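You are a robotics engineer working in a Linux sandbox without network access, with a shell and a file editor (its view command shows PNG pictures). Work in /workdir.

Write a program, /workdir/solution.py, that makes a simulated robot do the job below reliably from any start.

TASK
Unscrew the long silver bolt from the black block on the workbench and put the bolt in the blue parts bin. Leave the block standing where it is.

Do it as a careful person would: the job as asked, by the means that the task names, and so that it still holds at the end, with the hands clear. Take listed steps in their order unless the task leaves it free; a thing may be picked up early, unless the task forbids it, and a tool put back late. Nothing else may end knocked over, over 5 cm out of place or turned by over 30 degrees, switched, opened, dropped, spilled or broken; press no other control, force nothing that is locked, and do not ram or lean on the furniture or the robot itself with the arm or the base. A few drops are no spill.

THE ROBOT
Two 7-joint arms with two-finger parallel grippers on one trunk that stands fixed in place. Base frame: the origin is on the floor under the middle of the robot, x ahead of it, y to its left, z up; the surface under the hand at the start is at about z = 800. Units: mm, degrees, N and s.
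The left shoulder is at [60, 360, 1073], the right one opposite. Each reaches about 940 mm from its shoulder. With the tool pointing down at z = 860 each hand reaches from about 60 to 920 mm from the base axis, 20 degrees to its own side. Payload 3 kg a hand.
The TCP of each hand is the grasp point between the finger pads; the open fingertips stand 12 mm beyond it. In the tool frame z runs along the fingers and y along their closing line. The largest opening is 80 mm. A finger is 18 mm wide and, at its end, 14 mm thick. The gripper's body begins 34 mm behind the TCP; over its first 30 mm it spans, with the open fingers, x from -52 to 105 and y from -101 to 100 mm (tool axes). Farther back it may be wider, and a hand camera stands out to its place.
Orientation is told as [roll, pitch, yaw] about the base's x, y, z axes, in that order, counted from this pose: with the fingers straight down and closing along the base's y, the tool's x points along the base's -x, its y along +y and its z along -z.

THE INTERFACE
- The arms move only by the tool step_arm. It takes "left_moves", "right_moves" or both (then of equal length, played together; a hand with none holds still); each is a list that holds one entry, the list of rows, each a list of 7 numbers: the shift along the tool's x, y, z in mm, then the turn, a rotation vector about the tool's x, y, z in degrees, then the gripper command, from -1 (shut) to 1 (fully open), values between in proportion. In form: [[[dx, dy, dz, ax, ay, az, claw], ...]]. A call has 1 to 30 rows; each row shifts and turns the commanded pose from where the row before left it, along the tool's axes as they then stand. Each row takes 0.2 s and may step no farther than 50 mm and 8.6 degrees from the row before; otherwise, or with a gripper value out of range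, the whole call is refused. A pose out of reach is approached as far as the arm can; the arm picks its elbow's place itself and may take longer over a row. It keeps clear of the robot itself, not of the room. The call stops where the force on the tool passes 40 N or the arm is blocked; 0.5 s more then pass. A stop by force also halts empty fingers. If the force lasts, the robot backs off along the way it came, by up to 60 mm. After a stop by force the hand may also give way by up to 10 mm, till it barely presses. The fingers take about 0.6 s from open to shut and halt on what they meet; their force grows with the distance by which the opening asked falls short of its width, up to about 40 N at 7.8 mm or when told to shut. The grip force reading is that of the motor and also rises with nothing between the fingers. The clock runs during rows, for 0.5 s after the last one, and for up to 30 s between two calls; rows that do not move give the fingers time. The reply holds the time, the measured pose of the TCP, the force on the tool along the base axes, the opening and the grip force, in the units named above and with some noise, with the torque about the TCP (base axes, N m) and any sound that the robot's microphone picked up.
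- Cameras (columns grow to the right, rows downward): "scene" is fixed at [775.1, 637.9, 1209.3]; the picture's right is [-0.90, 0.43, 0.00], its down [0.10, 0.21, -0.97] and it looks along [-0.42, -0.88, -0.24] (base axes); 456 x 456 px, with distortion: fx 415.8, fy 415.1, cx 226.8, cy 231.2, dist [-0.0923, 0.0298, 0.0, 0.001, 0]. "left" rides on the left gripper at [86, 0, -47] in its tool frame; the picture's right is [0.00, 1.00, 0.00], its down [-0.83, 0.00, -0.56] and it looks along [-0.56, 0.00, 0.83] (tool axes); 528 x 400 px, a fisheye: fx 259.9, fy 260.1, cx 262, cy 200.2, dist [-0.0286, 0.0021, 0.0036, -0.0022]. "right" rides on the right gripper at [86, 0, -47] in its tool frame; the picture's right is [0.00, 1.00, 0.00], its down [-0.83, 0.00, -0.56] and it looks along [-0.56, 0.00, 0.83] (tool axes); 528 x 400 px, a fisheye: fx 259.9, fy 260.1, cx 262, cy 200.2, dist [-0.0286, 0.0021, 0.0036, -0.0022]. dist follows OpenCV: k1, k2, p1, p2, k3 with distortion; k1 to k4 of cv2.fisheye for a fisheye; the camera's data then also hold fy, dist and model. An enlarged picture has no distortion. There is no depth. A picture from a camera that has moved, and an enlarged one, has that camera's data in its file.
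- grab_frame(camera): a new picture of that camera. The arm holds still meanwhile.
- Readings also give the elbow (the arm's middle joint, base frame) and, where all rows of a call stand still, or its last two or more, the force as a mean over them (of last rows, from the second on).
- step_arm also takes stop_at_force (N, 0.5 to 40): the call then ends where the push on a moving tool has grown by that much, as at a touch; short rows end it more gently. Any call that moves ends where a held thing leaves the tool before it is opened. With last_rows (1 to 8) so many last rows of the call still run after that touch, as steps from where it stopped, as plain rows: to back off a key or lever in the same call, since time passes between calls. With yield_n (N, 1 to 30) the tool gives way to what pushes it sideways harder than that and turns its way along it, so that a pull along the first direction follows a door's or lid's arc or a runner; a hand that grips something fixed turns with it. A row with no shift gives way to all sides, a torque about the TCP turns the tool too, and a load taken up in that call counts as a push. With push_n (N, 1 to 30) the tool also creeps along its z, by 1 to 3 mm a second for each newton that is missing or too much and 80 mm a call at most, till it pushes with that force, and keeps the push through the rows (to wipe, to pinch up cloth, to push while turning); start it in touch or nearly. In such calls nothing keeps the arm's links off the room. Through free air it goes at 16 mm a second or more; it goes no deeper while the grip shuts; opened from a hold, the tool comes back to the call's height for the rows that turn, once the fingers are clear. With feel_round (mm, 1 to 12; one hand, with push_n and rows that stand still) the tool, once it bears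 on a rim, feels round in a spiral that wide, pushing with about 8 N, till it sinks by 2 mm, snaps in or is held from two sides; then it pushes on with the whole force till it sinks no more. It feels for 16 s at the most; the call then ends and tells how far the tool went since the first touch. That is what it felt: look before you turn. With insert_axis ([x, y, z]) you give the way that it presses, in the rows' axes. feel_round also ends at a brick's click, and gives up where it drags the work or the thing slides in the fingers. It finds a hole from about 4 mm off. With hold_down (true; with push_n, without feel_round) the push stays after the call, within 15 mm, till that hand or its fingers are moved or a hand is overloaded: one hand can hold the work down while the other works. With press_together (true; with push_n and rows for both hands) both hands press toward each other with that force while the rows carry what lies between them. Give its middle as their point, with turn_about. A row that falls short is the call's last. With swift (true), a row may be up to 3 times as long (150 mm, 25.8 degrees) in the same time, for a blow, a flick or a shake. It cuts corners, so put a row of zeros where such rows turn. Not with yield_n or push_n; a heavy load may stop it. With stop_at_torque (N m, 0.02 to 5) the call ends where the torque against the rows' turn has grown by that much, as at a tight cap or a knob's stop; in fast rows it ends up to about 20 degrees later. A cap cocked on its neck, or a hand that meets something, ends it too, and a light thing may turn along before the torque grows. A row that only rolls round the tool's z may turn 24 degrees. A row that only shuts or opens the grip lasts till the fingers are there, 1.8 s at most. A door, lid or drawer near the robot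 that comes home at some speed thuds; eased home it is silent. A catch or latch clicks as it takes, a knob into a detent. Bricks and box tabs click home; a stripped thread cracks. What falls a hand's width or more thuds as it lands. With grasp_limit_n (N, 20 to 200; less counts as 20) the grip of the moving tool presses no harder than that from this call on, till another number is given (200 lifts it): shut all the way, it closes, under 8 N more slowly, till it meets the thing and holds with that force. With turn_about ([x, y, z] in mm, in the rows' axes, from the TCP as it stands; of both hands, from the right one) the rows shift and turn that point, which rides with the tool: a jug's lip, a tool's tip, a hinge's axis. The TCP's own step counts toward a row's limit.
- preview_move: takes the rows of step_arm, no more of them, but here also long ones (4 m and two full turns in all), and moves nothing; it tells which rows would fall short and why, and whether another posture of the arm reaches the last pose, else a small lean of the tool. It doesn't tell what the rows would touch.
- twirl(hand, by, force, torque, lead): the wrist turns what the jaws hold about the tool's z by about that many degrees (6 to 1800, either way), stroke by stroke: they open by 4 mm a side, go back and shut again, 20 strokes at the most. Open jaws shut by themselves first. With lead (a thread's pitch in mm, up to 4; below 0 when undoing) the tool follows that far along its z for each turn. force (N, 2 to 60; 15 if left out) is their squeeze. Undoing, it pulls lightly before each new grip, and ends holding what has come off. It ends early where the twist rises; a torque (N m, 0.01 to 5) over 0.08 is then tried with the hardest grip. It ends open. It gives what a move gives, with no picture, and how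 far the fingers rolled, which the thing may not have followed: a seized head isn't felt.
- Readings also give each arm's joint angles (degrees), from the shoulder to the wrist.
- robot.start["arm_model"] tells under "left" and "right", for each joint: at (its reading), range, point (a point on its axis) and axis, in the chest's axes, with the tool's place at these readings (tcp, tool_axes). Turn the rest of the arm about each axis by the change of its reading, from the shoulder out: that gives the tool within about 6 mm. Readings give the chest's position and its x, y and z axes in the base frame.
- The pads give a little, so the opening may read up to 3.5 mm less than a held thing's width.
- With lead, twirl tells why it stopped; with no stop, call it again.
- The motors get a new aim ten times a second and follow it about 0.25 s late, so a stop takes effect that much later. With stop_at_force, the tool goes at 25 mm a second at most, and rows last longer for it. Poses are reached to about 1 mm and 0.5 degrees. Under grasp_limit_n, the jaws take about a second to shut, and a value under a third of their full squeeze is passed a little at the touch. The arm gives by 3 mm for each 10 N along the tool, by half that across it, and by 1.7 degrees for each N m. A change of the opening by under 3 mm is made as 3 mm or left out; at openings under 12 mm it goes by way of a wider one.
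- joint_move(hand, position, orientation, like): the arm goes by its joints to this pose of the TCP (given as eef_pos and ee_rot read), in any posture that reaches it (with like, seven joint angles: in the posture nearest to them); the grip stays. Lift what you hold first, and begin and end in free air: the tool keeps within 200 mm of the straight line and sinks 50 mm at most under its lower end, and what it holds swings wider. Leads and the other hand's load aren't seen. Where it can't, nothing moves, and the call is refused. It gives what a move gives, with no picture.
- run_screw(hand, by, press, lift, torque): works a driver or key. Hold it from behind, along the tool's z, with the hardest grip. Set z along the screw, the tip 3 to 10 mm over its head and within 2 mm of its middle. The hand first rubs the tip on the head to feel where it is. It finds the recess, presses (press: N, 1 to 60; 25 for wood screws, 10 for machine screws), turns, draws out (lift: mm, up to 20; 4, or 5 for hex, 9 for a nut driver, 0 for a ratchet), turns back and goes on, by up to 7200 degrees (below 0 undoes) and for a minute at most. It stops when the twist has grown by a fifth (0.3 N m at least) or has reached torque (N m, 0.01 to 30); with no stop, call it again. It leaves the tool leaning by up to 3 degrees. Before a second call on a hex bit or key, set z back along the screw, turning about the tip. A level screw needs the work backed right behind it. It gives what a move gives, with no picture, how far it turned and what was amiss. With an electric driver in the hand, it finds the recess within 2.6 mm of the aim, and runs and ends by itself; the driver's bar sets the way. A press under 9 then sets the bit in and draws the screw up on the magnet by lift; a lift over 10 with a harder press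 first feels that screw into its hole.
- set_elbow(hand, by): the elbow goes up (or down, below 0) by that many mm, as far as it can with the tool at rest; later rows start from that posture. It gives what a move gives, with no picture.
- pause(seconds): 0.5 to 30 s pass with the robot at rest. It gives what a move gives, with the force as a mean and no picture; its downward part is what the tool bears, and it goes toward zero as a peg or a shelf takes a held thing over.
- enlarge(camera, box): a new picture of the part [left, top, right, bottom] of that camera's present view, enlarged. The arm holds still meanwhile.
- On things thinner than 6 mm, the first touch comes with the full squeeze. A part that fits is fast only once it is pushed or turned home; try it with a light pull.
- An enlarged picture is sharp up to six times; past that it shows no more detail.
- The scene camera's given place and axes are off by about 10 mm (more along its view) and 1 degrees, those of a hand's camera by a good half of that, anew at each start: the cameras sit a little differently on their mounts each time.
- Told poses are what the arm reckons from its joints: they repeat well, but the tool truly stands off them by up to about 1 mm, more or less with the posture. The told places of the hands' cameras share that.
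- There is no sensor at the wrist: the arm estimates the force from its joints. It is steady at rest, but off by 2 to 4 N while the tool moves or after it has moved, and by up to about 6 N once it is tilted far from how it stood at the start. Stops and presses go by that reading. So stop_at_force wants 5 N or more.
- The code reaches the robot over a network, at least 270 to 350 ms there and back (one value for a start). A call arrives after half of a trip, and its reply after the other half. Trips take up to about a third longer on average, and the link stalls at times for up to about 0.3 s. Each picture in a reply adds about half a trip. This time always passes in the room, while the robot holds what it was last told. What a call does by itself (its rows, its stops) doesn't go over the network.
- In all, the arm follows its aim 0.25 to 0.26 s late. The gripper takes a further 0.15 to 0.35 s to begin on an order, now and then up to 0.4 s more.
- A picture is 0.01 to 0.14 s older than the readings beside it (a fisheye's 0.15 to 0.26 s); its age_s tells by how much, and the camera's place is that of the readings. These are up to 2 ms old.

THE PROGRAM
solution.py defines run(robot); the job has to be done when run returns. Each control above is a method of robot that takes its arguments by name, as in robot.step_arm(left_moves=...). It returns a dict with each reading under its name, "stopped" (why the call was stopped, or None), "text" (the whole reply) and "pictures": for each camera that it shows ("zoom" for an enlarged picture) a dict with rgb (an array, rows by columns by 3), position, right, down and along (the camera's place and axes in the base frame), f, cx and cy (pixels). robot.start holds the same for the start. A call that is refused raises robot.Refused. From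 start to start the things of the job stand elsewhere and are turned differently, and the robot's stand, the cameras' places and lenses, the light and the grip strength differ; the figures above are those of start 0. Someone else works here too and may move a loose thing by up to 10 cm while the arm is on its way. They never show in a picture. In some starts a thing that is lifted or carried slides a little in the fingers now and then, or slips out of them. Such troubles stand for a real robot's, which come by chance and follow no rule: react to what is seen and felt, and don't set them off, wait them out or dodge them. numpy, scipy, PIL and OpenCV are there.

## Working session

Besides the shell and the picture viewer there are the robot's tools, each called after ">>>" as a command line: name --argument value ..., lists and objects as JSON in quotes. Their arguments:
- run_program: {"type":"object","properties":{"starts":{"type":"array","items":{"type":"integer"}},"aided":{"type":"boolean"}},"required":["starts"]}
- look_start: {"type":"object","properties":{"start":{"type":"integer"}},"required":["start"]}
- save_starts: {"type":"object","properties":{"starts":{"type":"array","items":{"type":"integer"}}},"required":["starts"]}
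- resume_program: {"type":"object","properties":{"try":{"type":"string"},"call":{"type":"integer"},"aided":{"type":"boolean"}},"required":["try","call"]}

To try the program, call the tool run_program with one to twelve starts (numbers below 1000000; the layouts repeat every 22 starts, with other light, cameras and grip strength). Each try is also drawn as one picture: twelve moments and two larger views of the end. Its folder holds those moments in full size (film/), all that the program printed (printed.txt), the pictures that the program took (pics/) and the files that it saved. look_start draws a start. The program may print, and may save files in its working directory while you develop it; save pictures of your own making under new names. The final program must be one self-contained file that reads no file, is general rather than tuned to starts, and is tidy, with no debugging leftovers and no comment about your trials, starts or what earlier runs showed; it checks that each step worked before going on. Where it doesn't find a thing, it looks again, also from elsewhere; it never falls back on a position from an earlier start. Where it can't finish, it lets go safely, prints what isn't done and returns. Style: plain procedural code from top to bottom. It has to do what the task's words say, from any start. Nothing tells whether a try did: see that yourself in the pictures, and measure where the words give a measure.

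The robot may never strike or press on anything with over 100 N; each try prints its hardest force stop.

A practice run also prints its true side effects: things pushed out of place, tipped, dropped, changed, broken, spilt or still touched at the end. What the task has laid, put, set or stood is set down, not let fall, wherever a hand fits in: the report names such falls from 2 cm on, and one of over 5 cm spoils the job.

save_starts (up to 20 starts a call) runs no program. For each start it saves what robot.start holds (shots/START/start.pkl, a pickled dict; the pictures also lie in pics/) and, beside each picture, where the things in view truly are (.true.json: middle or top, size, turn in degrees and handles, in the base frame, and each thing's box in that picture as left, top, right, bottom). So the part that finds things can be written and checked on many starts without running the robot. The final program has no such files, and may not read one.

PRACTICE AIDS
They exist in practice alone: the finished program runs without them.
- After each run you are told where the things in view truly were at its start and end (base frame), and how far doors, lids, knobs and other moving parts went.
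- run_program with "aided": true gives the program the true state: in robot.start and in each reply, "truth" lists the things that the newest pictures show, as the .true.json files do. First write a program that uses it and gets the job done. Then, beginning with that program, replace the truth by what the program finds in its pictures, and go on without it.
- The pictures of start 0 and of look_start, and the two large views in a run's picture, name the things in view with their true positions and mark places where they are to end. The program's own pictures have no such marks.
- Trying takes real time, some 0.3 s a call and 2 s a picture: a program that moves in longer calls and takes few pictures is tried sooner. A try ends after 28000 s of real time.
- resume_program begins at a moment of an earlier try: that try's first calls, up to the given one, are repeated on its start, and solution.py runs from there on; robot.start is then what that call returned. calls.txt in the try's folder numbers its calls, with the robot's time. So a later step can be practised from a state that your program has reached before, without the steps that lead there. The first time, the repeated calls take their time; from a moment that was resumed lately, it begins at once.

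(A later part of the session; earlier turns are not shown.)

View /workdir/pics/m_left0.png

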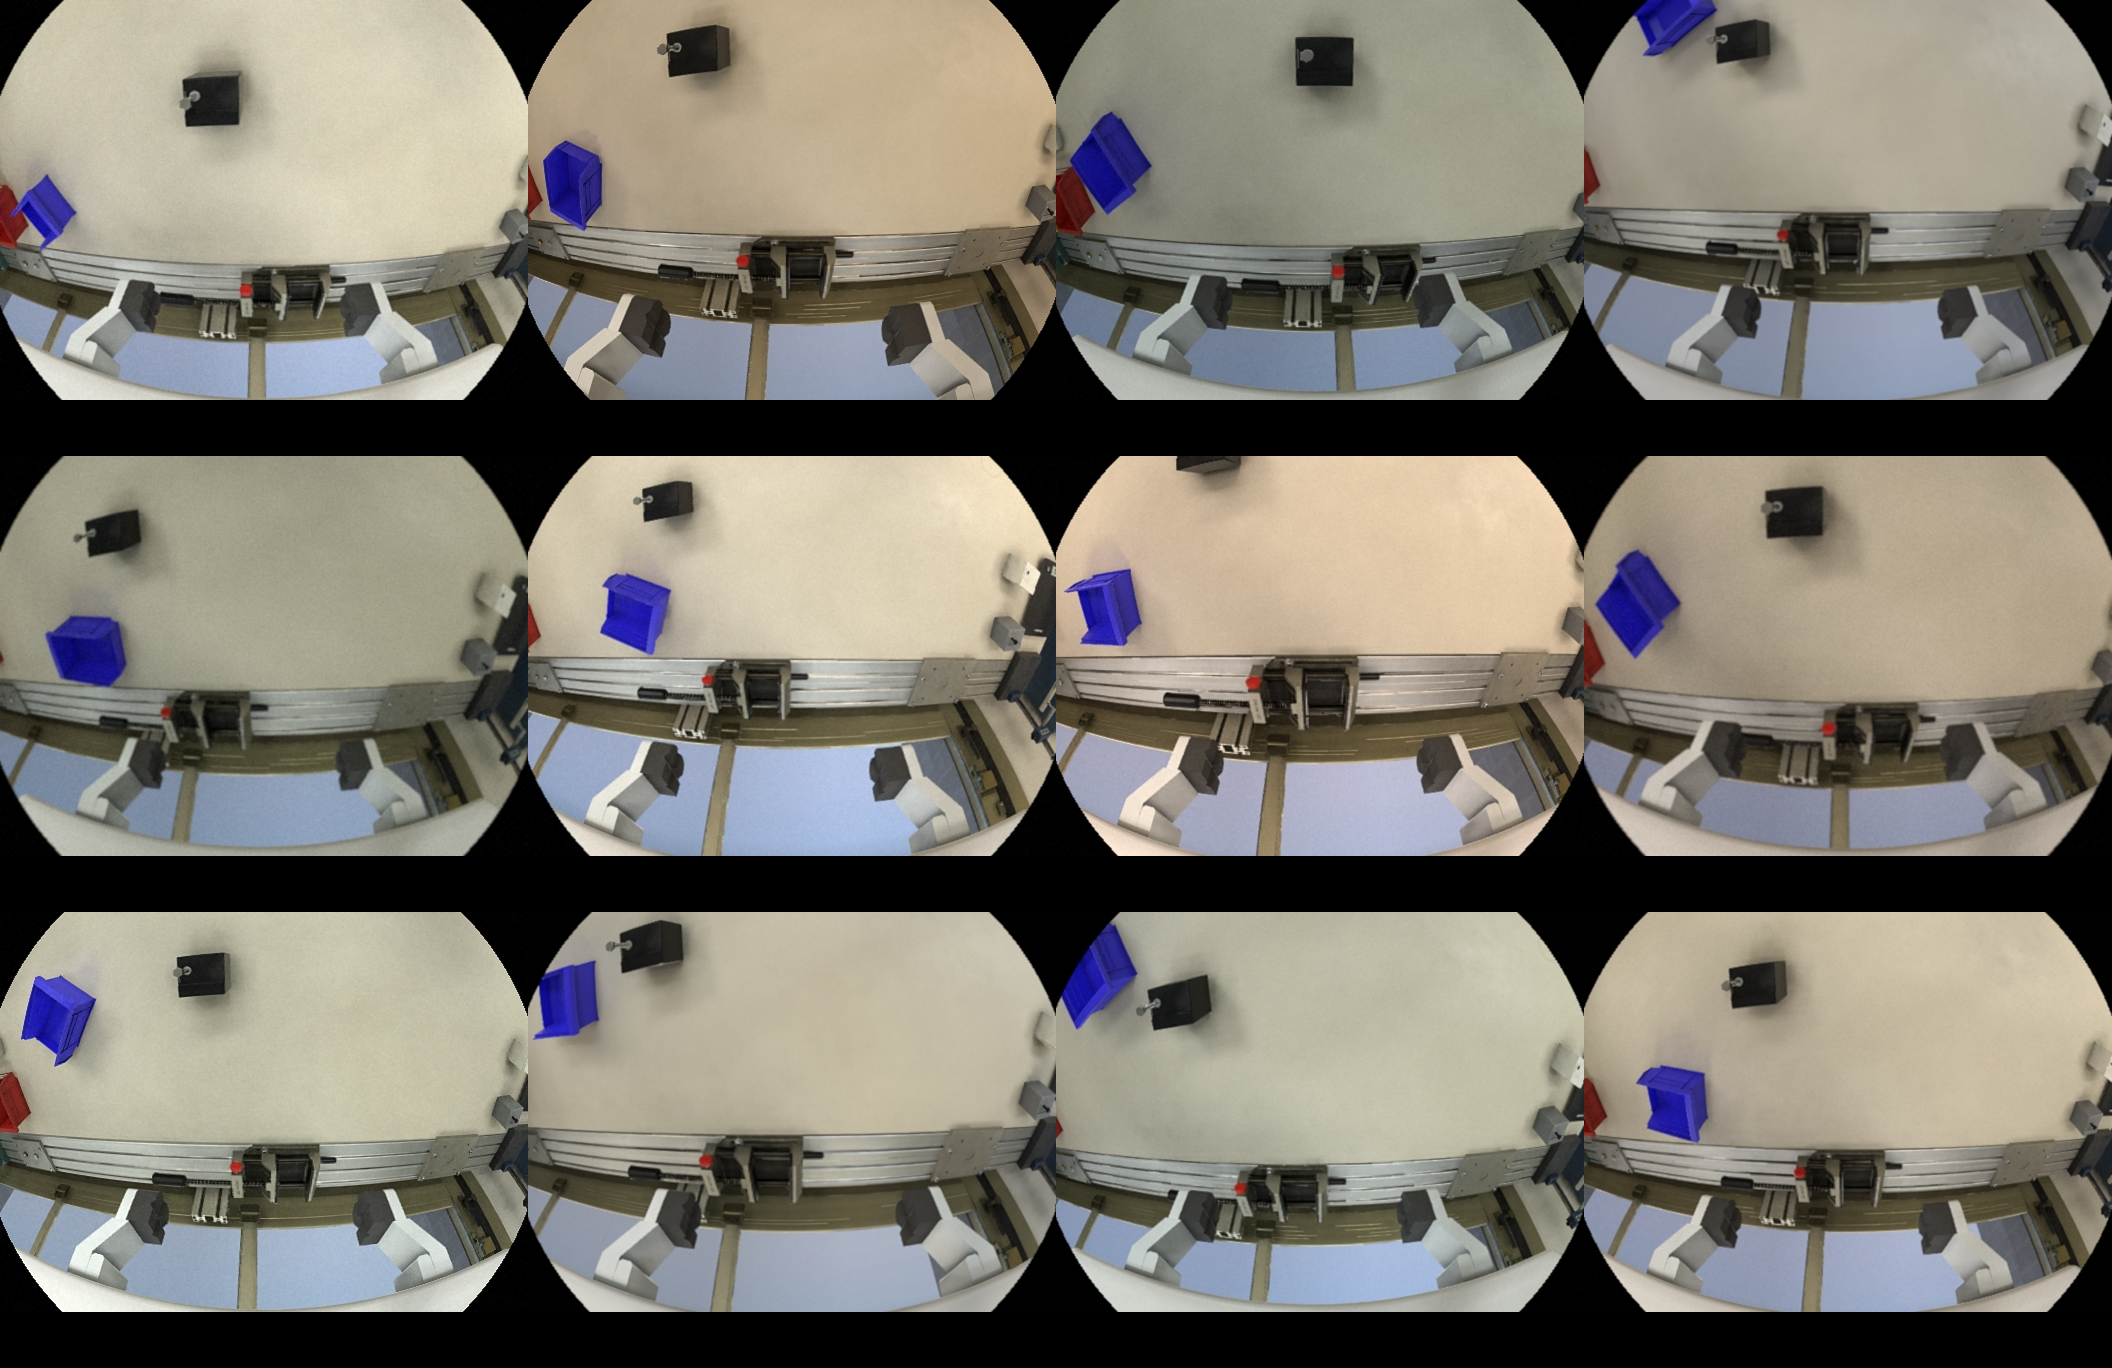

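View /workdir/pics/m_scene0.png

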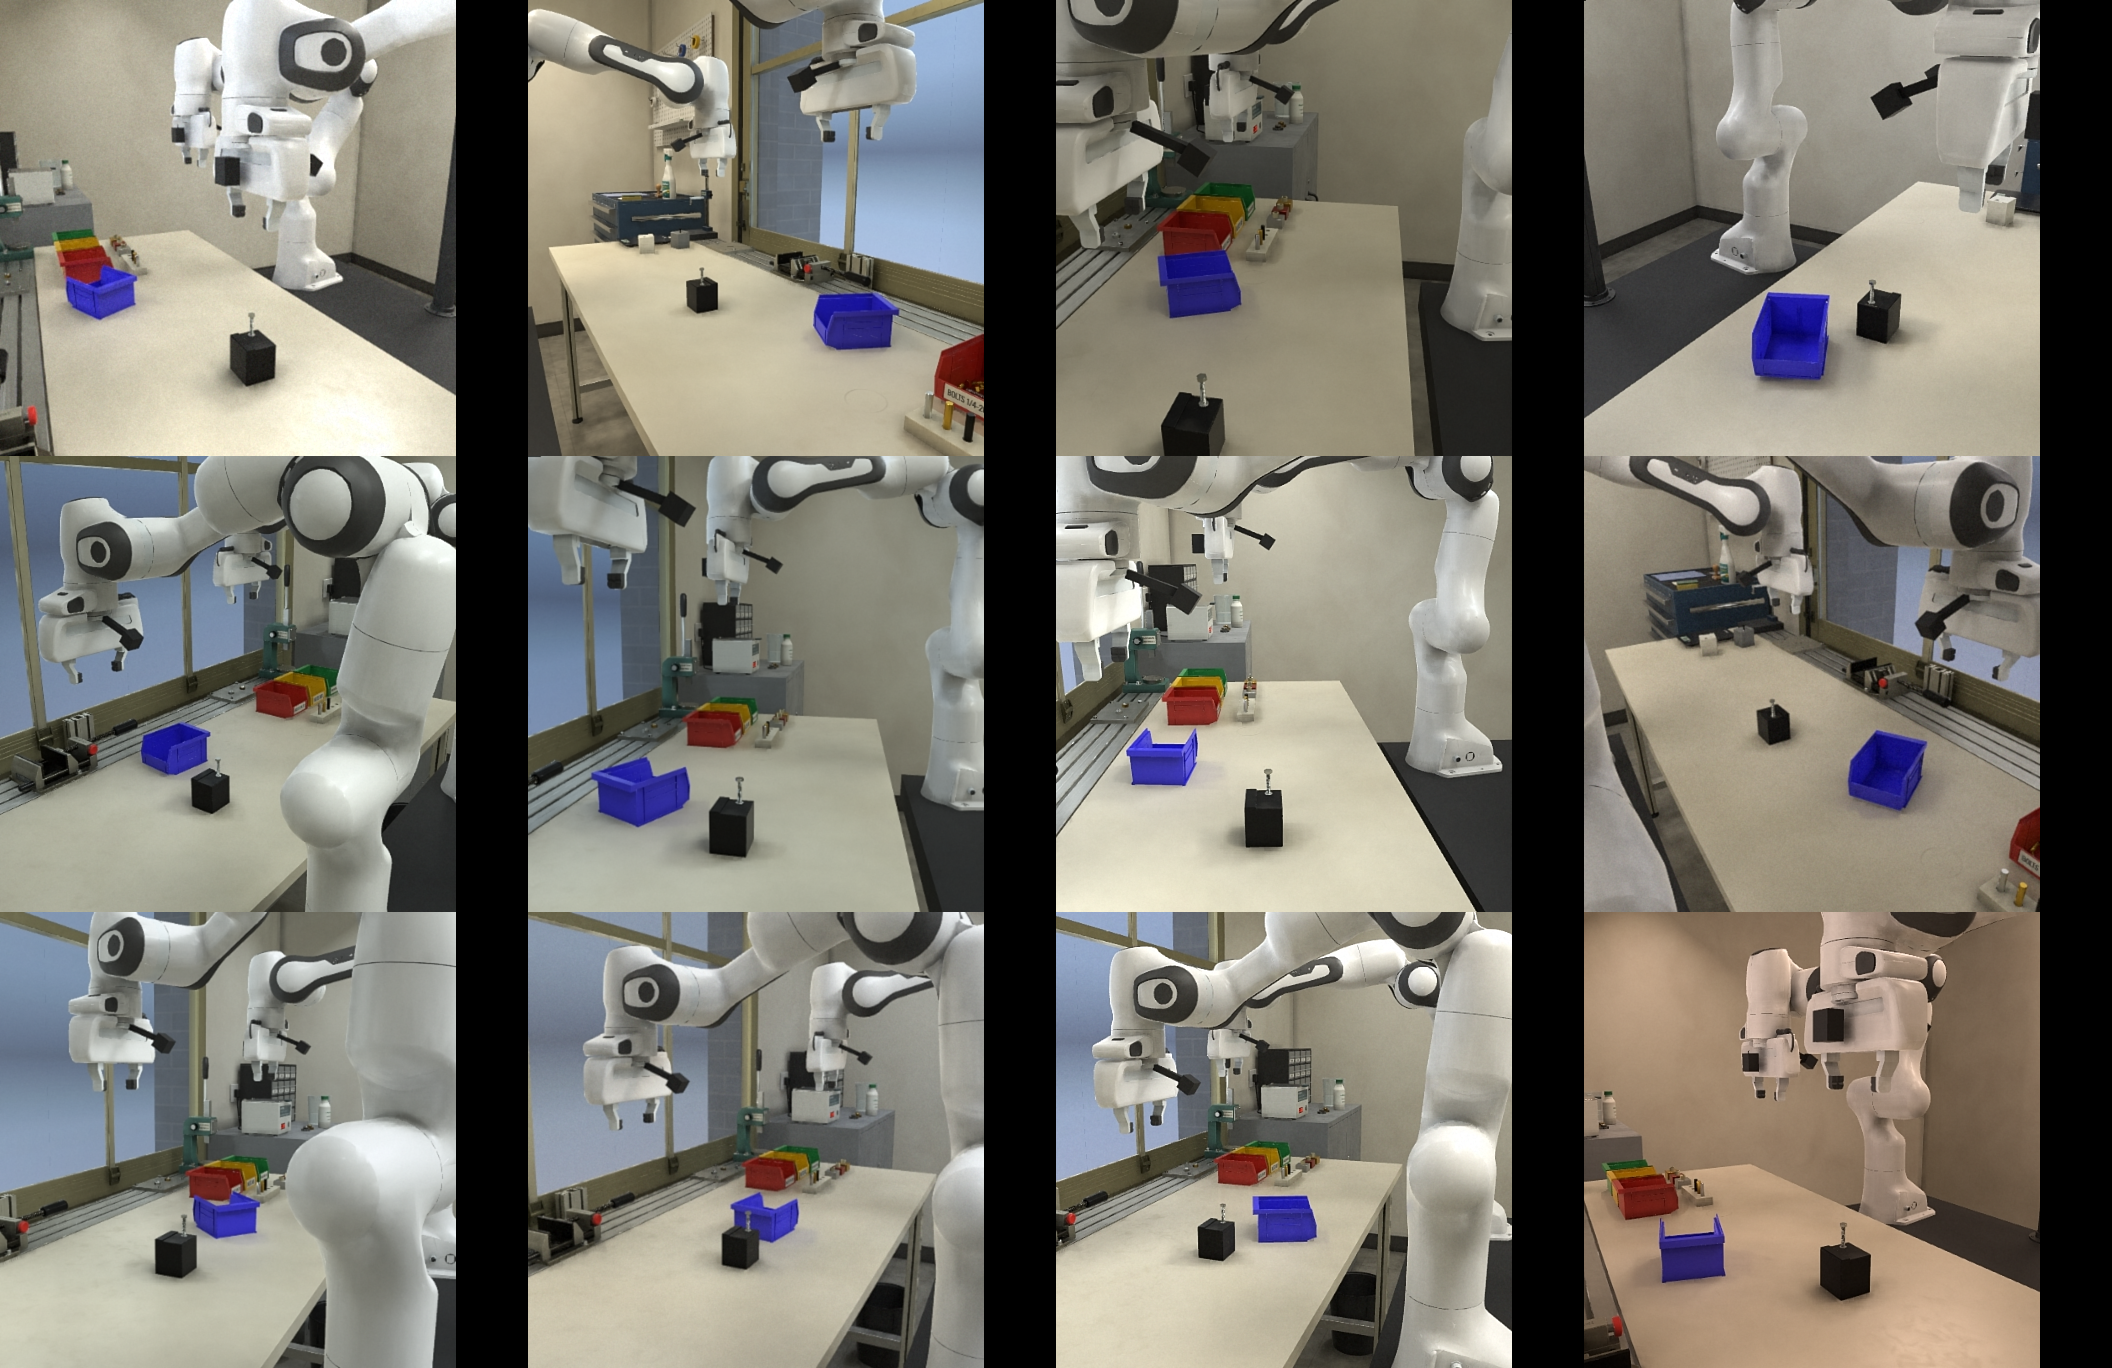

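View /workdir/pics/m_right0.png

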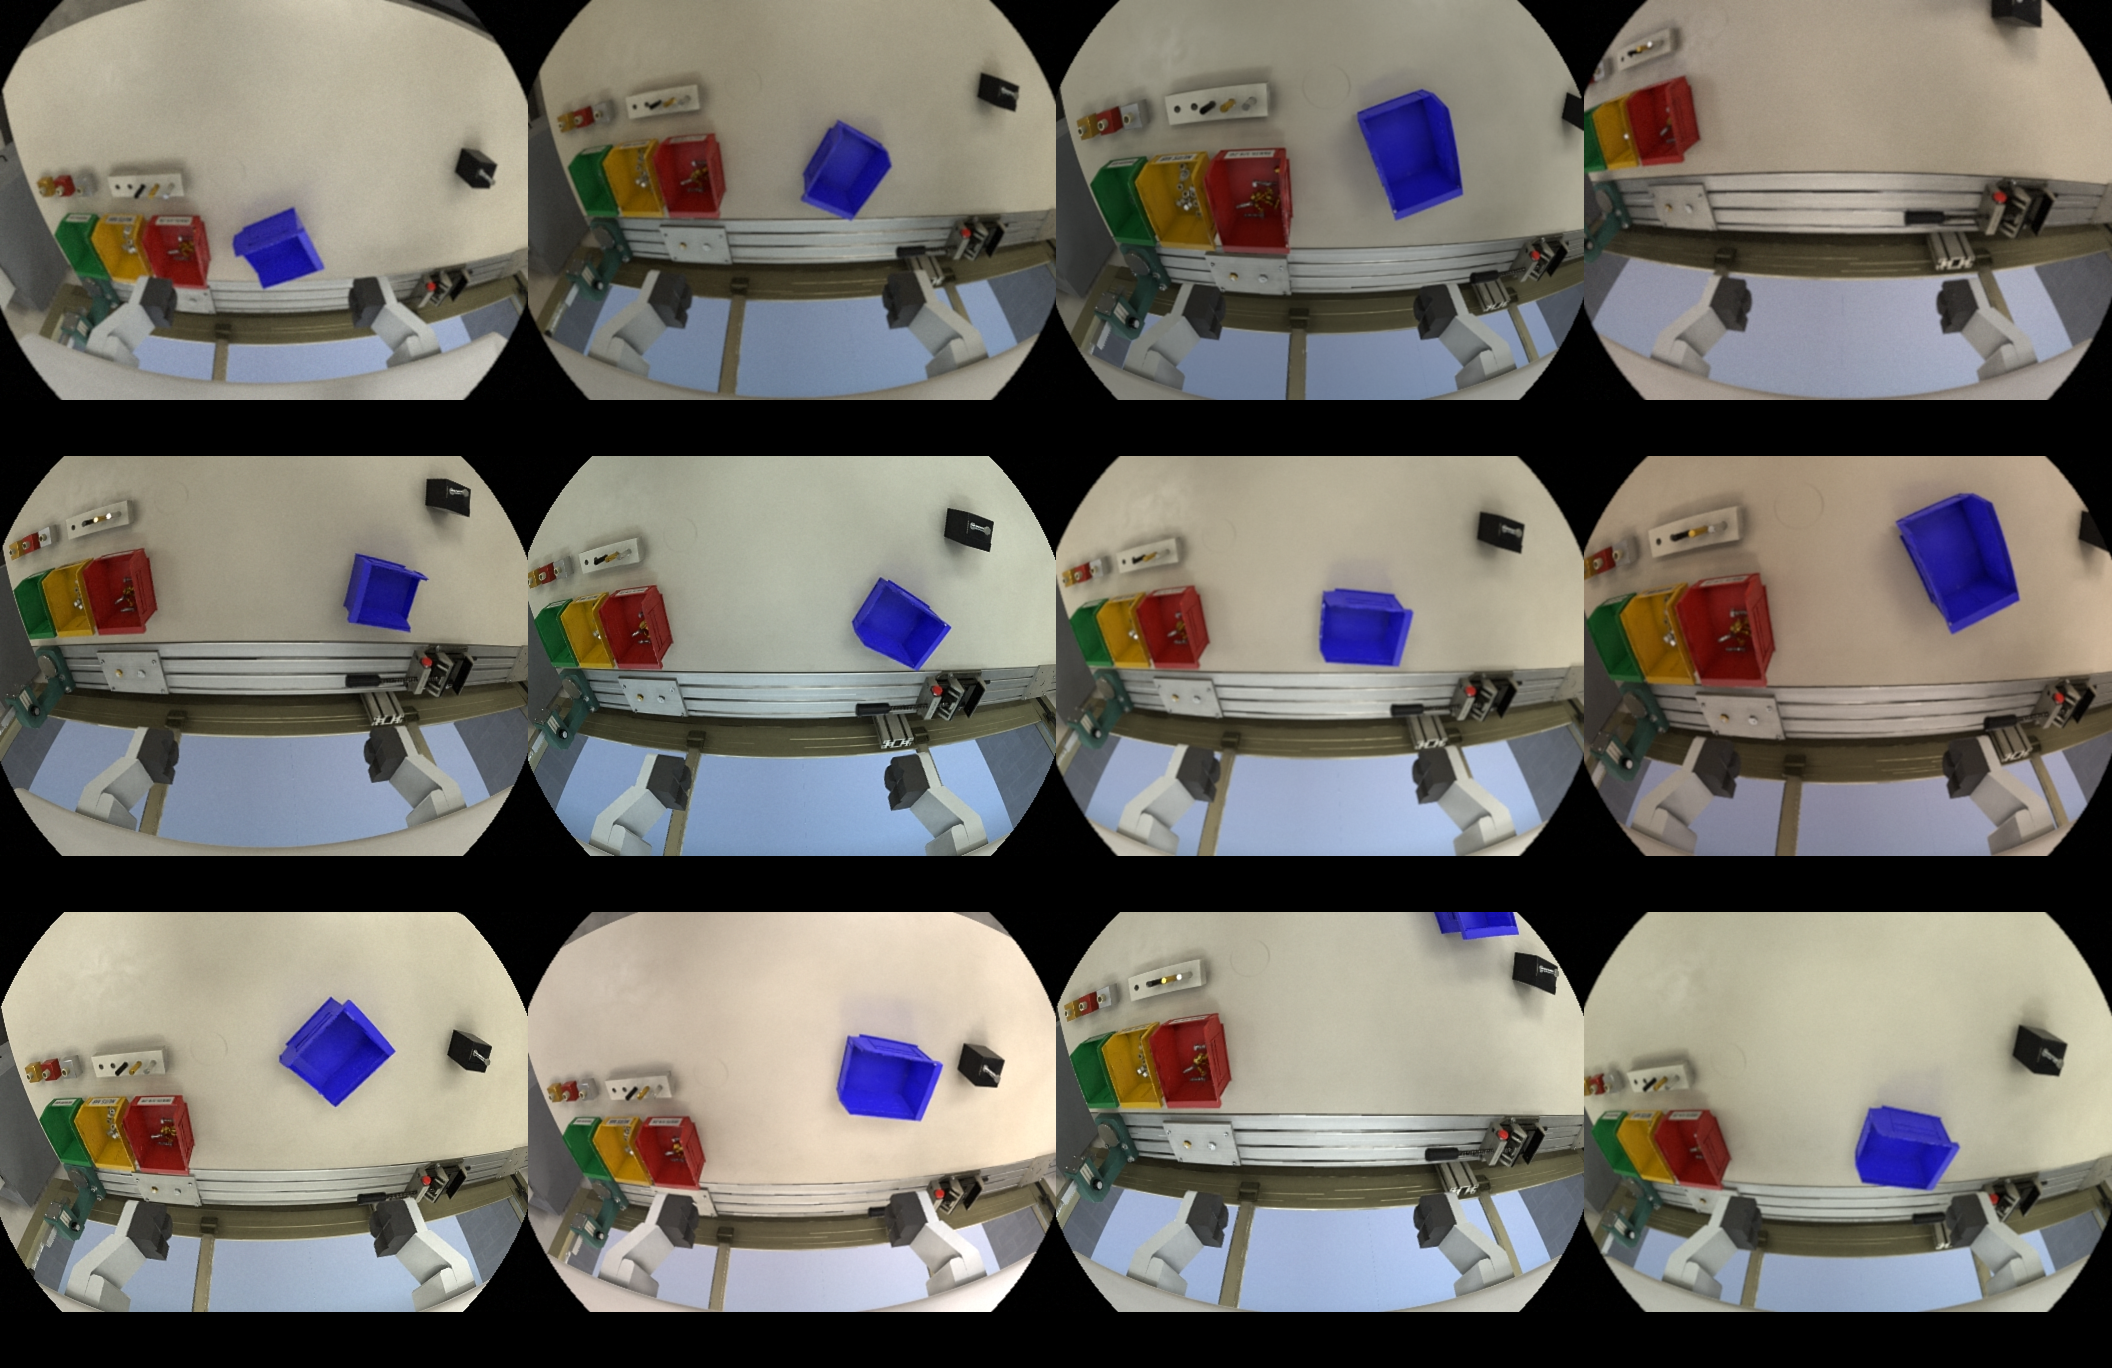

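```bash
cd /workdir; mkdir -p dev; cat > dev/lib.py <<'E'
import numpy as np, cv2, pickle
from scipy.spatial.transform import Rotation as Rot
R0 = np.diag([-1.0, 1.0, -1.0])
S = {}
def rot(roll=0, pitch=0, yaw=0):
    return Rot.from_euler('xyz', [roll, pitch, yaw], degrees=True).as_matrix() @ R0
def pose(h):
    r = S['r']
    return np.array(r[h+'_eef_pos'], float), rot(*r[h+'_ee_rot'])
def note(r, tag=''):
    if 'left_eef_pos' in r: S['r'] = r
    return r
def show(r, h, tag=''):
    print(tag, 't', r.get('t'), r.get(h+'_eef_pos'), r.get(h+'_ee_rot'), 'F', r.get(h+'_contact_force'), 'M', r.get(h+'_moment'), 'open', r.get(h+'_opening'), r.get(h+'_finger_force'), 'J', r.get(h+'_joint angles'), 'stop', r.get('stopped'))
def rows_to(h, p, R, grip, step=40, turn=8):
    p0, Ra = pose(h)
    rv = Rot.from_matrix(Ra.T @ R).as_rotvec(degrees=True)
    d = np.array(p, float) - p0
    n = int(max(1, np.ceil(np.linalg.norm(d)/step), np.ceil(np.linalg.norm(rv)/turn)))
    rows = []
    for i in range(n):
        Ri = Ra @ Rot.from_rotvec(rv*i/n, degrees=True).as_matrix()
        rows.append([*map(float, Ri.T @ d/n), *map(float, rv/n), float(grip)])
    return rows
def move(robot, h, p, R, grip, step=40, turn=8, settle=1, **kw):
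    rows = rows_to(h, p, R, grip, step, turn) + [[0,0,0,0,0,0,float(grip)]]*settle
    while rows:
        r = note(robot.step_arm(**{h+'_moves': [rows[:30]]}, **kw))
        rows = rows[30:]
        if r['stopped']: break
    return r
def truth(r, name):
    return [t for t in r.get('truth', []) if t['name'] == name]
E
cat > dev/e1.py <<'E'
def run(robot):
    note(robot.start)
    print(robot.start['truth'])
    b = np.array(truth(robot.start, 'long bolt')[0]['centre'])
    top = np.array([b[0], b[1], 904.0])
    h = 'left'
    r = move(robot, h, top+[0,0,80], rot(), 1); show(r,h,'above')
    print(r.keys(), r['pictures'].keys()); print(r['text'])
    r = robot.grab_frame(camera=h); print(r.keys(), r['text'])
    r = robot.enlarge(camera=h, box=[180,120,340,280]); print(r.keys(), r['text'], {k:(v if k!='rgb' else v.shape) for k,v in r['pictures']['zoom'].items()})
    r = move(robot, h, top+[0,0,25], rot(), 1); show(r,h,'above')
    r = robot.enlarge(camera=h, box=[200,200,330,330])
    r = move(robot, h, top+[0,0,25], rot(yaw=-90), 1); show(r,h,'above')
    r = robot.enlarge(camera=h, box=[200,200,330,330])
    r = move(robot, h, top+[0,0,25], rot(), -0.3); show(r,h,'above')
    r = robot.enlarge(camera=h, box=[170,200,350,380])
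    r = move(robot, h, top+[0,0,-2], rot(), -0.3, stop_at_force=8); show(r,h,'at')
    r = robot.enlarge(camera=h, box=[170,200,350,380])
    for k in range(4):
        r = note(robot.twirl(hand=h, by=-720, lead=-1.27)); show(r,h,'twirl'); print(r['text'])
        r = robot.grab_frame(camera='scene'); print(truth(r,'long bolt'), truth(r,'test block'))
        r = robot.enlarge(camera=h, box=[170,200,350,380])
E
cat dev/lib.py dev/e1.py > solution.py
```

```text
(no output)
```

>>> run_program --starts '[0]' --aided true

```text
start 0: the program ran to its end; ended at 256 s after 23 calls; force stops 0; side effects: bolt is still touched; picture: runs/003_start0/film.png
truly, at the start (base frame, mm): long bolt middle [463.0, 82.0, 880.0], turned -90.0 degrees; parts bin middle [654.0, -297.0, 838.0], turned 27.0 degrees; test block middle [470.0, 100.0, 834.0], turned -90.0 degrees; dowel pin middle [522.0, -479.0, 831.0], turned -90.0 degrees; dowel pin middle [522.0, -507.0, 831.0], turned -90.0 degrees; dowel pin middle [522.0, -535.0, 831.0], turned -90.0 degrees; vise release button middle [816.0, 127.0, 848.0], slid to -0.0 (shut 0.0, open 6.0); pin rack middle [522.0, -535.0, 811.0], turned -90.0 degrees; parts bin middle [664.0, -490.0, 838.0], turned -90.0 degrees; medium bolt middle [652.0, -477.0, 807.0], turned -8.0 degrees; short bolt middle [671.0, -480.0, 814.0], turned -139.0 degrees; vise jaw middle [864.0, 196.0, 833.0], slid to 61.6 (shut 0.0, open 97.0)
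truly, at the end (base frame, mm): long bolt middle [458.0, 83.0, 895.0], turned -85.0 degrees; parts bin middle [654.0, -297.0, 838.0], turned 27.0 degrees; test block middle [466.0, 100.0, 834.0], turned -90.0 degrees; dowel pin middle [522.0, -479.0, 831.0], turned -90.0 degrees; vise release button middle [816.0, 127.0, 848.0], slid to -0.0 (shut 0.0, open 6.0); dowel pin middle [522.0, -507.0, 831.0], turned -90.0 degrees; dowel pin middle [522.0, -535.0, 831.0], turned -90.0 degrees; pin rack middle [522.0, -535.0, 811.0], turned -90.0 degrees; vise handle middle [864.0, 14.0, 847.0], turned to 0.0 degrees (shut 0.0, open 360.0); vise jaw middle [864.0, 196.0, 833.0], slid to 61.6 (shut 0.0, open 97.0); parts bin middle [664.0, -490.0, 838.0], turned -90.0 degrees; short bolt middle [671.0, -480.0, 814.0], turned -139.0 degrees
truly, parts that move: vise release button slides from 0 (shut) to 6 (open) mm: -0 at the start, -0 to -0 on the way, -0 at the end; vise jaw slides from 0 (shut) to 97 (open) mm: 61.6 at the start, 61.6 to 61.6 on the way, 61.6 at the end; vise handle turns from 0 (shut) to 360 (open) degrees: 0 at the start, 0 to 0 on the way, 0 at the end
t': 0, 'foot_top_z': [800.0, 867.0]}]
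twirl t 196.3 [458.7, 81.7, 909.1] [0.0, -1.8, 4.2] F [-0.5, -1.1, -1.3] M [0.18, -0.15, 0.01] open 18.4 0.1 J [20.1, 4.5, 14.8, 140.8, -4.2, 33.6, 42.5] stop None
t: 196.3
left_eef_pos: [458.7, 81.7, 909.1]
left_ee_rot: [0.0, -1.8, 4.2]
left_contact_force: [-0.5, -1.1, -1.3]
left_mean force: [-0.5, -1.23, -1.33]
left_moment: [0.18, -0.15, 0.01]
left_opening: 18.4
left_finger_force: 0.1
left_joint angles: [20.1, 4.5, 14.8, 140.8, -4.2, 33.6, 42.5]
left_elbow: [150.9, 304.2, 1382.2]
right_eef_pos: [402.2, -324.5, 1129.4]
right_ee_rot: [0.0, 0.0, 0.0]
right_contact_force: [-0.2, 0.3, -0.4]
right_mean force: [-0.2, 0.22, -0.45]
right_moment: [0.03, 0.01, 0.03]
right_opening: 80.0
right_finger_force: 0.1
right_joint angles: [0.3, -39.2, 4.7, 146.2, 3.1, 73.0, 3.0]
right_elbow: [-76.0, -354.0, 1369.9]
chest position: [0.1, -0.0, 1073.1]
chest axes: [[1.0, 0.0, 0.0], [0.0, 1.0, 0.0], [0.0, 0.0, 1.0]]
fingers rolled: -720.0
strokes: 5
[{'name': 'long bolt', 'centre': [460.0, 82.0, 887.0], 'size': [11.0, 13.0, 49.0], 'yaw': -86.0, 'tilt': 0, 'foot_top_z': [863.0, 912.0]}] [{'name': 'test block', 'centre': [467.0, 100.0, 834.0], 'size': [62.0, 56.0, 67.0], 'yaw': -88.0, 'tilt': 0, 'foot_top_z': [800.0, 867.0]}]
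twirl t 254.4 [459.3, 83.0, 916.6] [0.8, -1.8, 5.2] F [0.8, 0.0, -0.1] M [0.09, 0.06, -0.07] open 10.4 20.7 J [19.9, 3.6, 15.0, 140.3, -4.7, 35.4, 43.9] stop it has come off its thread and is still held
t: 254.4
left_eef_pos: [459.3, 83.0, 916.6]
left_ee_rot: [0.8, -1.8, 5.2]
left_contact_force: [0.8, 0.0, -0.1]
left_moment: [0.09, 0.06, -0.07]
left_opening: 10.4
left_finger_force: 20.7
left_joint angles: [19.9, 3.6, 15.0, 140.3, -4.7, 35.4, 43.9]
left_elbow: [145.9, 306.1, 1382.9]
right_eef_pos: [402.3, -324.5, 1129.4]
right_ee_rot: [0.0, 0.0, 0.0]
right_contact_force: [0.4, -0.8, -0.2]
right_moment: [-0.04, -0.03, 0.09]
right_opening: 80.0
right_finger_force: 0.1
right_joint angles: [0.3, -39.2, 4.7, 146.2, 3.1, 73.0, 3.0]
right_elbow: [-76.0, -354.0, 1369.9]
chest position: [0.1, -0.0, 1073.1]
chest axes: [[1.0, 0.0, 0.0], [0.0, 1.0, 0.0], [0.0, 0.0, 1.0]]
fingers rolled: -720.0
strokes: 5
stopped: it has come off its thread and is still held
[{'name': 'long bolt', 'centre': [458.0, 83.0, 895.0], 'size': [11.0, 13.0, 49.0], 'yaw': -85.0, 'tilt': 0, 'foot_top_z': [870.0, 919.0]}] [{'name': 'test block', 'centre': [466.0, 100.0, 834.0], 'size': [62.0, 56.0, 67.0], 'yaw': -90.0, 'tilt': 0, 'foot_top_z': [800.0, 867.0]}]
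```

```bash
cd /workdir/runs/003_start0; ls . pics film; cat calls.txt; grep -v '^right_\|^chest\|^left_' printed.txt | cut -c1-420 | tail -n +2
```

```text
.:
calls.txt
film
film.png
pics
printed.txt
solution.py

film:
00_0s.png
01_9s.png
02_15s.png
03_75s.png
04_76s.png
05_136s.png
06_136s.png
07_196s.png
08_197s.png
09_254s.png
10_255s.png
11_256s.png

pics:
000_left.json
000_left.png
000_right.json
000_right.png
000_scene.json
000_scene.png
002_left.json
002_left.png
003_zoom.json
003_zoom.png
005_zoom.json
005_zoom.png
008_zoom.json
008_zoom.png
010_zoom.json
010_zoom.png
013_zoom.json
013_zoom.png
016_scene.json
016_scene.png
017_zoom.json
017_zoom.png
020_scene.json
020_scene.png
021_zoom.json
021_zoom.png
024_scene.json
024_scene.png
025_zoom.json
025_zoom.png
028_scene.json
028_scene.png
029_zoom.json
029_zoom.png
1 1.7 s step_arm
2 2.1 s grab_frame
3 2.8 s enlarge
4 4.4 s step_arm
5 4.8 s enlarge
6 8.5 s step_arm
7 9.0 s enlarge
8 12.7 s step_arm
9 13.0 s enlarge
10 15.3 s step_arm
11 15.7 s enlarge
12 75.1 s twirl
13 75.6 s grab_frame
14 76.1 s enlarge
15 136.1 s twirl
16 136.5 s grab_frame
17 137.0 s enlarge
18 196.3 s twirl
19 196.7 s grab_frame
20 197.3 s enlarge
21 254.4 s twirl
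22 254.8 s grab_frame
23 255.3 s enlarge
above t 1.7 [463.1, 82.1, 983.8] [0.0, -0.1, -0.1] F [1.1, -1.2, -0.6] M [0.11, 0.09, 0.07] open 80.0 0.1 J [22.5, -3.3, 12.1, 136.4, 0.9, 46.8, 33.9] stop None
dict_keys(['stopped', 'text', 't', 'left_eef_pos', 'left_ee_rot', 'left_contact_force', 'left_moment', 'left_opening', 'left_finger_force', 'left_joint angles', 'left_elbow', 'right_eef_pos', 'right_ee_rot', 'right_contact_force', 'right_moment', 'right_opening', 'right_finger_force', 'right_joint angles', 'right_elbow', "left joints allow a turn about the tool's z of", 'chest position', 'chest axes', 'truth', 'pictu
t: 1.7
left joints allow a turn about the tool's z of: [240.0, -80.0]
dict_keys(['stopped', 'text', 'taken', 'truth', 'pictures']) taken
dict_keys(['stopped', 'text', '3.07 times; it has an f, cx and cy of its own', 'truth', 'pictures']) 3.07 times; it has an f, cx and cy of its own {'position': array([ 376.4,   82.3, 1031.3]), 'right': array([5.e-04, 1.e+00, 6.e-04]), 'down': array([ 8.262e-01, -7.000e-04,  5.634e-01]), 'along': array([ 5.634e-01,  3.000e-04, -8.262e-01]), 'f': 797.1, 'cx': 270.8, 'cy': 264.5, 'age_s': 0.21, 'rgb': (528, 528, 3)}
above t 4.4 [462.5, 81.7, 929.1] [0.1, 0.1, 0.0] F [-1.2, 1.9, -2.5] M [-0.19, -0.22, 0.1] open 80.0 0.0 J [22.4, 2.8, 12.2, 138.6, -1.0, 38.8, 35.3] stop None
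above t 8.5 [462.7, 81.9, 929.1] [-0.1, -0.2, -89.9] F [1.9, -0.2, -0.3] M [-0.01, 0.26, 0.03] open 80.0 0.0 J [19.4, 2.8, 15.1, 138.7, -0.9, 38.5, -54.7] stop None
above t 12.7 [462.6, 81.5, 928.9] [0.3, 0.0, -0.2] F [1.4, 0.0, -0.4] M [0.06, 0.23, -0.07] open 28.0 0.0 J [21.9, 2.9, 12.8, 138.5, -1.5, 38.8, 35.6] stop None
at t 15.3 [463.6, 82.2, 902.2] [-0.1, 0.2, 0.2] F [1.3, -1.2, -2.0] M [0.27, 0.25, 0.12] open 28.0 0.0 J [21.8, 6.4, 12.6, 139.1, -2.0, 34.8, 36.1] stop None
twirl t 75.1 [461.9, 82.9, 904.8] [-0.4, -0.7, 1.4] F [-0.7, -1.0, -0.5] M [0.12, -0.13, 0.02] open 18.4 0.1 J [20.4, 5.5, 14.0, 140.0, -2.6, 33.9, 37.8] stop None
t: 75.1
fingers rolled: -720.0
strokes: 5
[{'name': 'long bolt', 'centre': [461.0, 83.0, 882.0], 'size': [11.0, 13.0, 49.0], 'yaw': -89.0, 'tilt': 0, 'foot_top_z': [858.0, 907.0]}] [{'name': 'test block', 'centre': [469.0, 100.0, 834.0], 'size': [62.0, 56.0, 67.0], 'yaw': -91.0, 'tilt': 0, 'foot_top_z': [800.0, 867.0]}]
twirl t 136.1 [461.0, 82.5, 906.7] [-0.4, -1.2, 2.9] F [0.7, 0.3, -1.7] M [-0.02, 0.07, 0.08] open 18.4 0.0 J [20.1, 5.1, 14.5, 140.4, -3.0, 33.6, 39.8] stop None
t: 136.1
fingers rolled: -720.0
strokes: 5
[{'name': 'long bolt', 'centre': [462.0, 82.0, 885.0], 'size': [11.0, 13.0, 49.0], 'yaw': -87.0, 'tilt': 0, 'foot_top_z': [860.0, 909.0]}] [{'name': 'test block', 'centre': [469.0, 100.0, 834.0], 'size': [62.0, 56.0, 67.0], 'yaw': -88.0, 'tilt': 0, 'foot_top_z': [800.0, 867.0]}]
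twirl t 196.3 [458.7, 81.7, 909.1] [0.0, -1.8, 4.2] F [-0.5, -1.1, -1.3] M [0.18, -0.15, 0.01] open 18.4 0.1 J [20.1, 4.5, 14.8, 140.8, -4.2, 33.6, 42.5] stop None
t: 196.3
fingers rolled: -720.0
strokes: 5
[{'name': 'long bolt', 'centre': [460.0, 82.0, 887.0], 'size': [11.0, 13.0, 49.0], 'yaw': -86.0, 'tilt': 0, 'foot_top_z': [863.0, 912.0]}] [{'name': 'test block', 'centre': [467.0, 100.0, 834.0], 'size': [62.0, 56.0, 67.0], 'yaw': -88.0, 'tilt': 0, 'foot_top_z': [800.0, 867.0]}]
twirl t 254.4 [459.3, 83.0, 916.6] [0.8, -1.8, 5.2] F [0.8, 0.0, -0.1] M [0.09, 0.06, -0.07] open 10.4 20.7 J [19.9, 3.6, 15.0, 140.3, -4.7, 35.4, 43.9] stop it has come off its thread and is still held
t: 254.4
fingers rolled: -720.0
strokes: 5
stopped: it has come off its thread and is still held
[{'name': 'long bolt', 'centre': [458.0, 83.0, 895.0], 'size': [11.0, 13.0, 49.0], 'yaw': -85.0, 'tilt': 0, 'foot_top_z': [870.0, 919.0]}] [{'name': 'test block', 'centre': [466.0, 100.0, 834.0], 'size': [62.0, 56.0, 67.0], 'yaw': -90.0, 'tilt': 0, 'foot_top_z': [800.0, 867.0]}]
```

View /workdir/runs/003_start0/film.png

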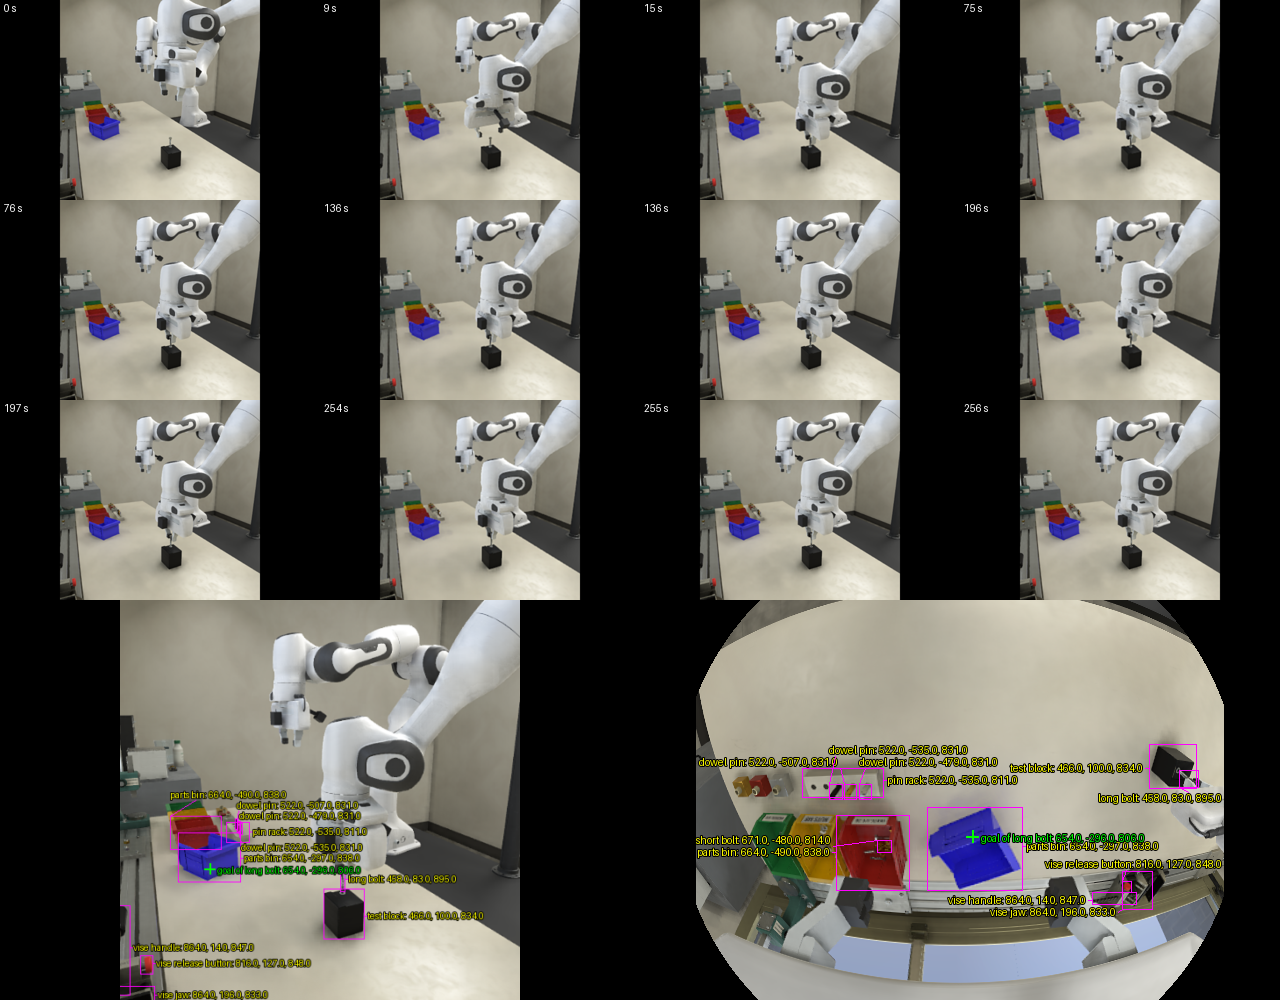

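```bash
cd /workdir; cat > dev/mont.py <<'E'
import sys
from PIL import Image, ImageDraw
out=sys.argv[1]; cols=int(sys.argv[2]); sc=float(sys.argv[3]); fs=sys.argv[4:]
ims=[Image.open(f).convert('RGB') for f in fs]
ims=[i.resize((int(i.width*sc),int(i.height*sc))) for i in ims]
w=max(i.width for i in ims); h=max(i.height for i in ims)
M=Image.new('RGB',(w*cols,h*((len(ims)+cols-1)//cols)))
for j,(im,f) in enumerate(zip(ims,fs)):
    ImageDraw.Draw(im).text((3,3),f.replace('runs/','').replace('pics/','')[-32:],fill=(255,255,0))
    M.paste(im,((j%cols)*w,(j//cols)*h))
M.save(out)
E
P=runs/003_start0/pics; python3 dev/mont.py pics/a.png 3 1 $P/002_left.png $P/003_zoom.png $P/005_zoom.png $P/008_zoom.png $P/010_zoom.png $P/013_zoom.png $P/017_zoom.png $P/025_zoom.png $P/029_zoom.png; cat $P/013_zoom.json
```

```text
{"position": [377.3, 82.2, 950.1], "right": [-0.0032, 1.0, -0.001], "down": [0.8296, 0.0031, 0.5584], "along": [0.5584, 0.0009, -0.8296], "f": 587.7, "cx": 270.5, "cy": 0.5, "age_s": 0.201}
```

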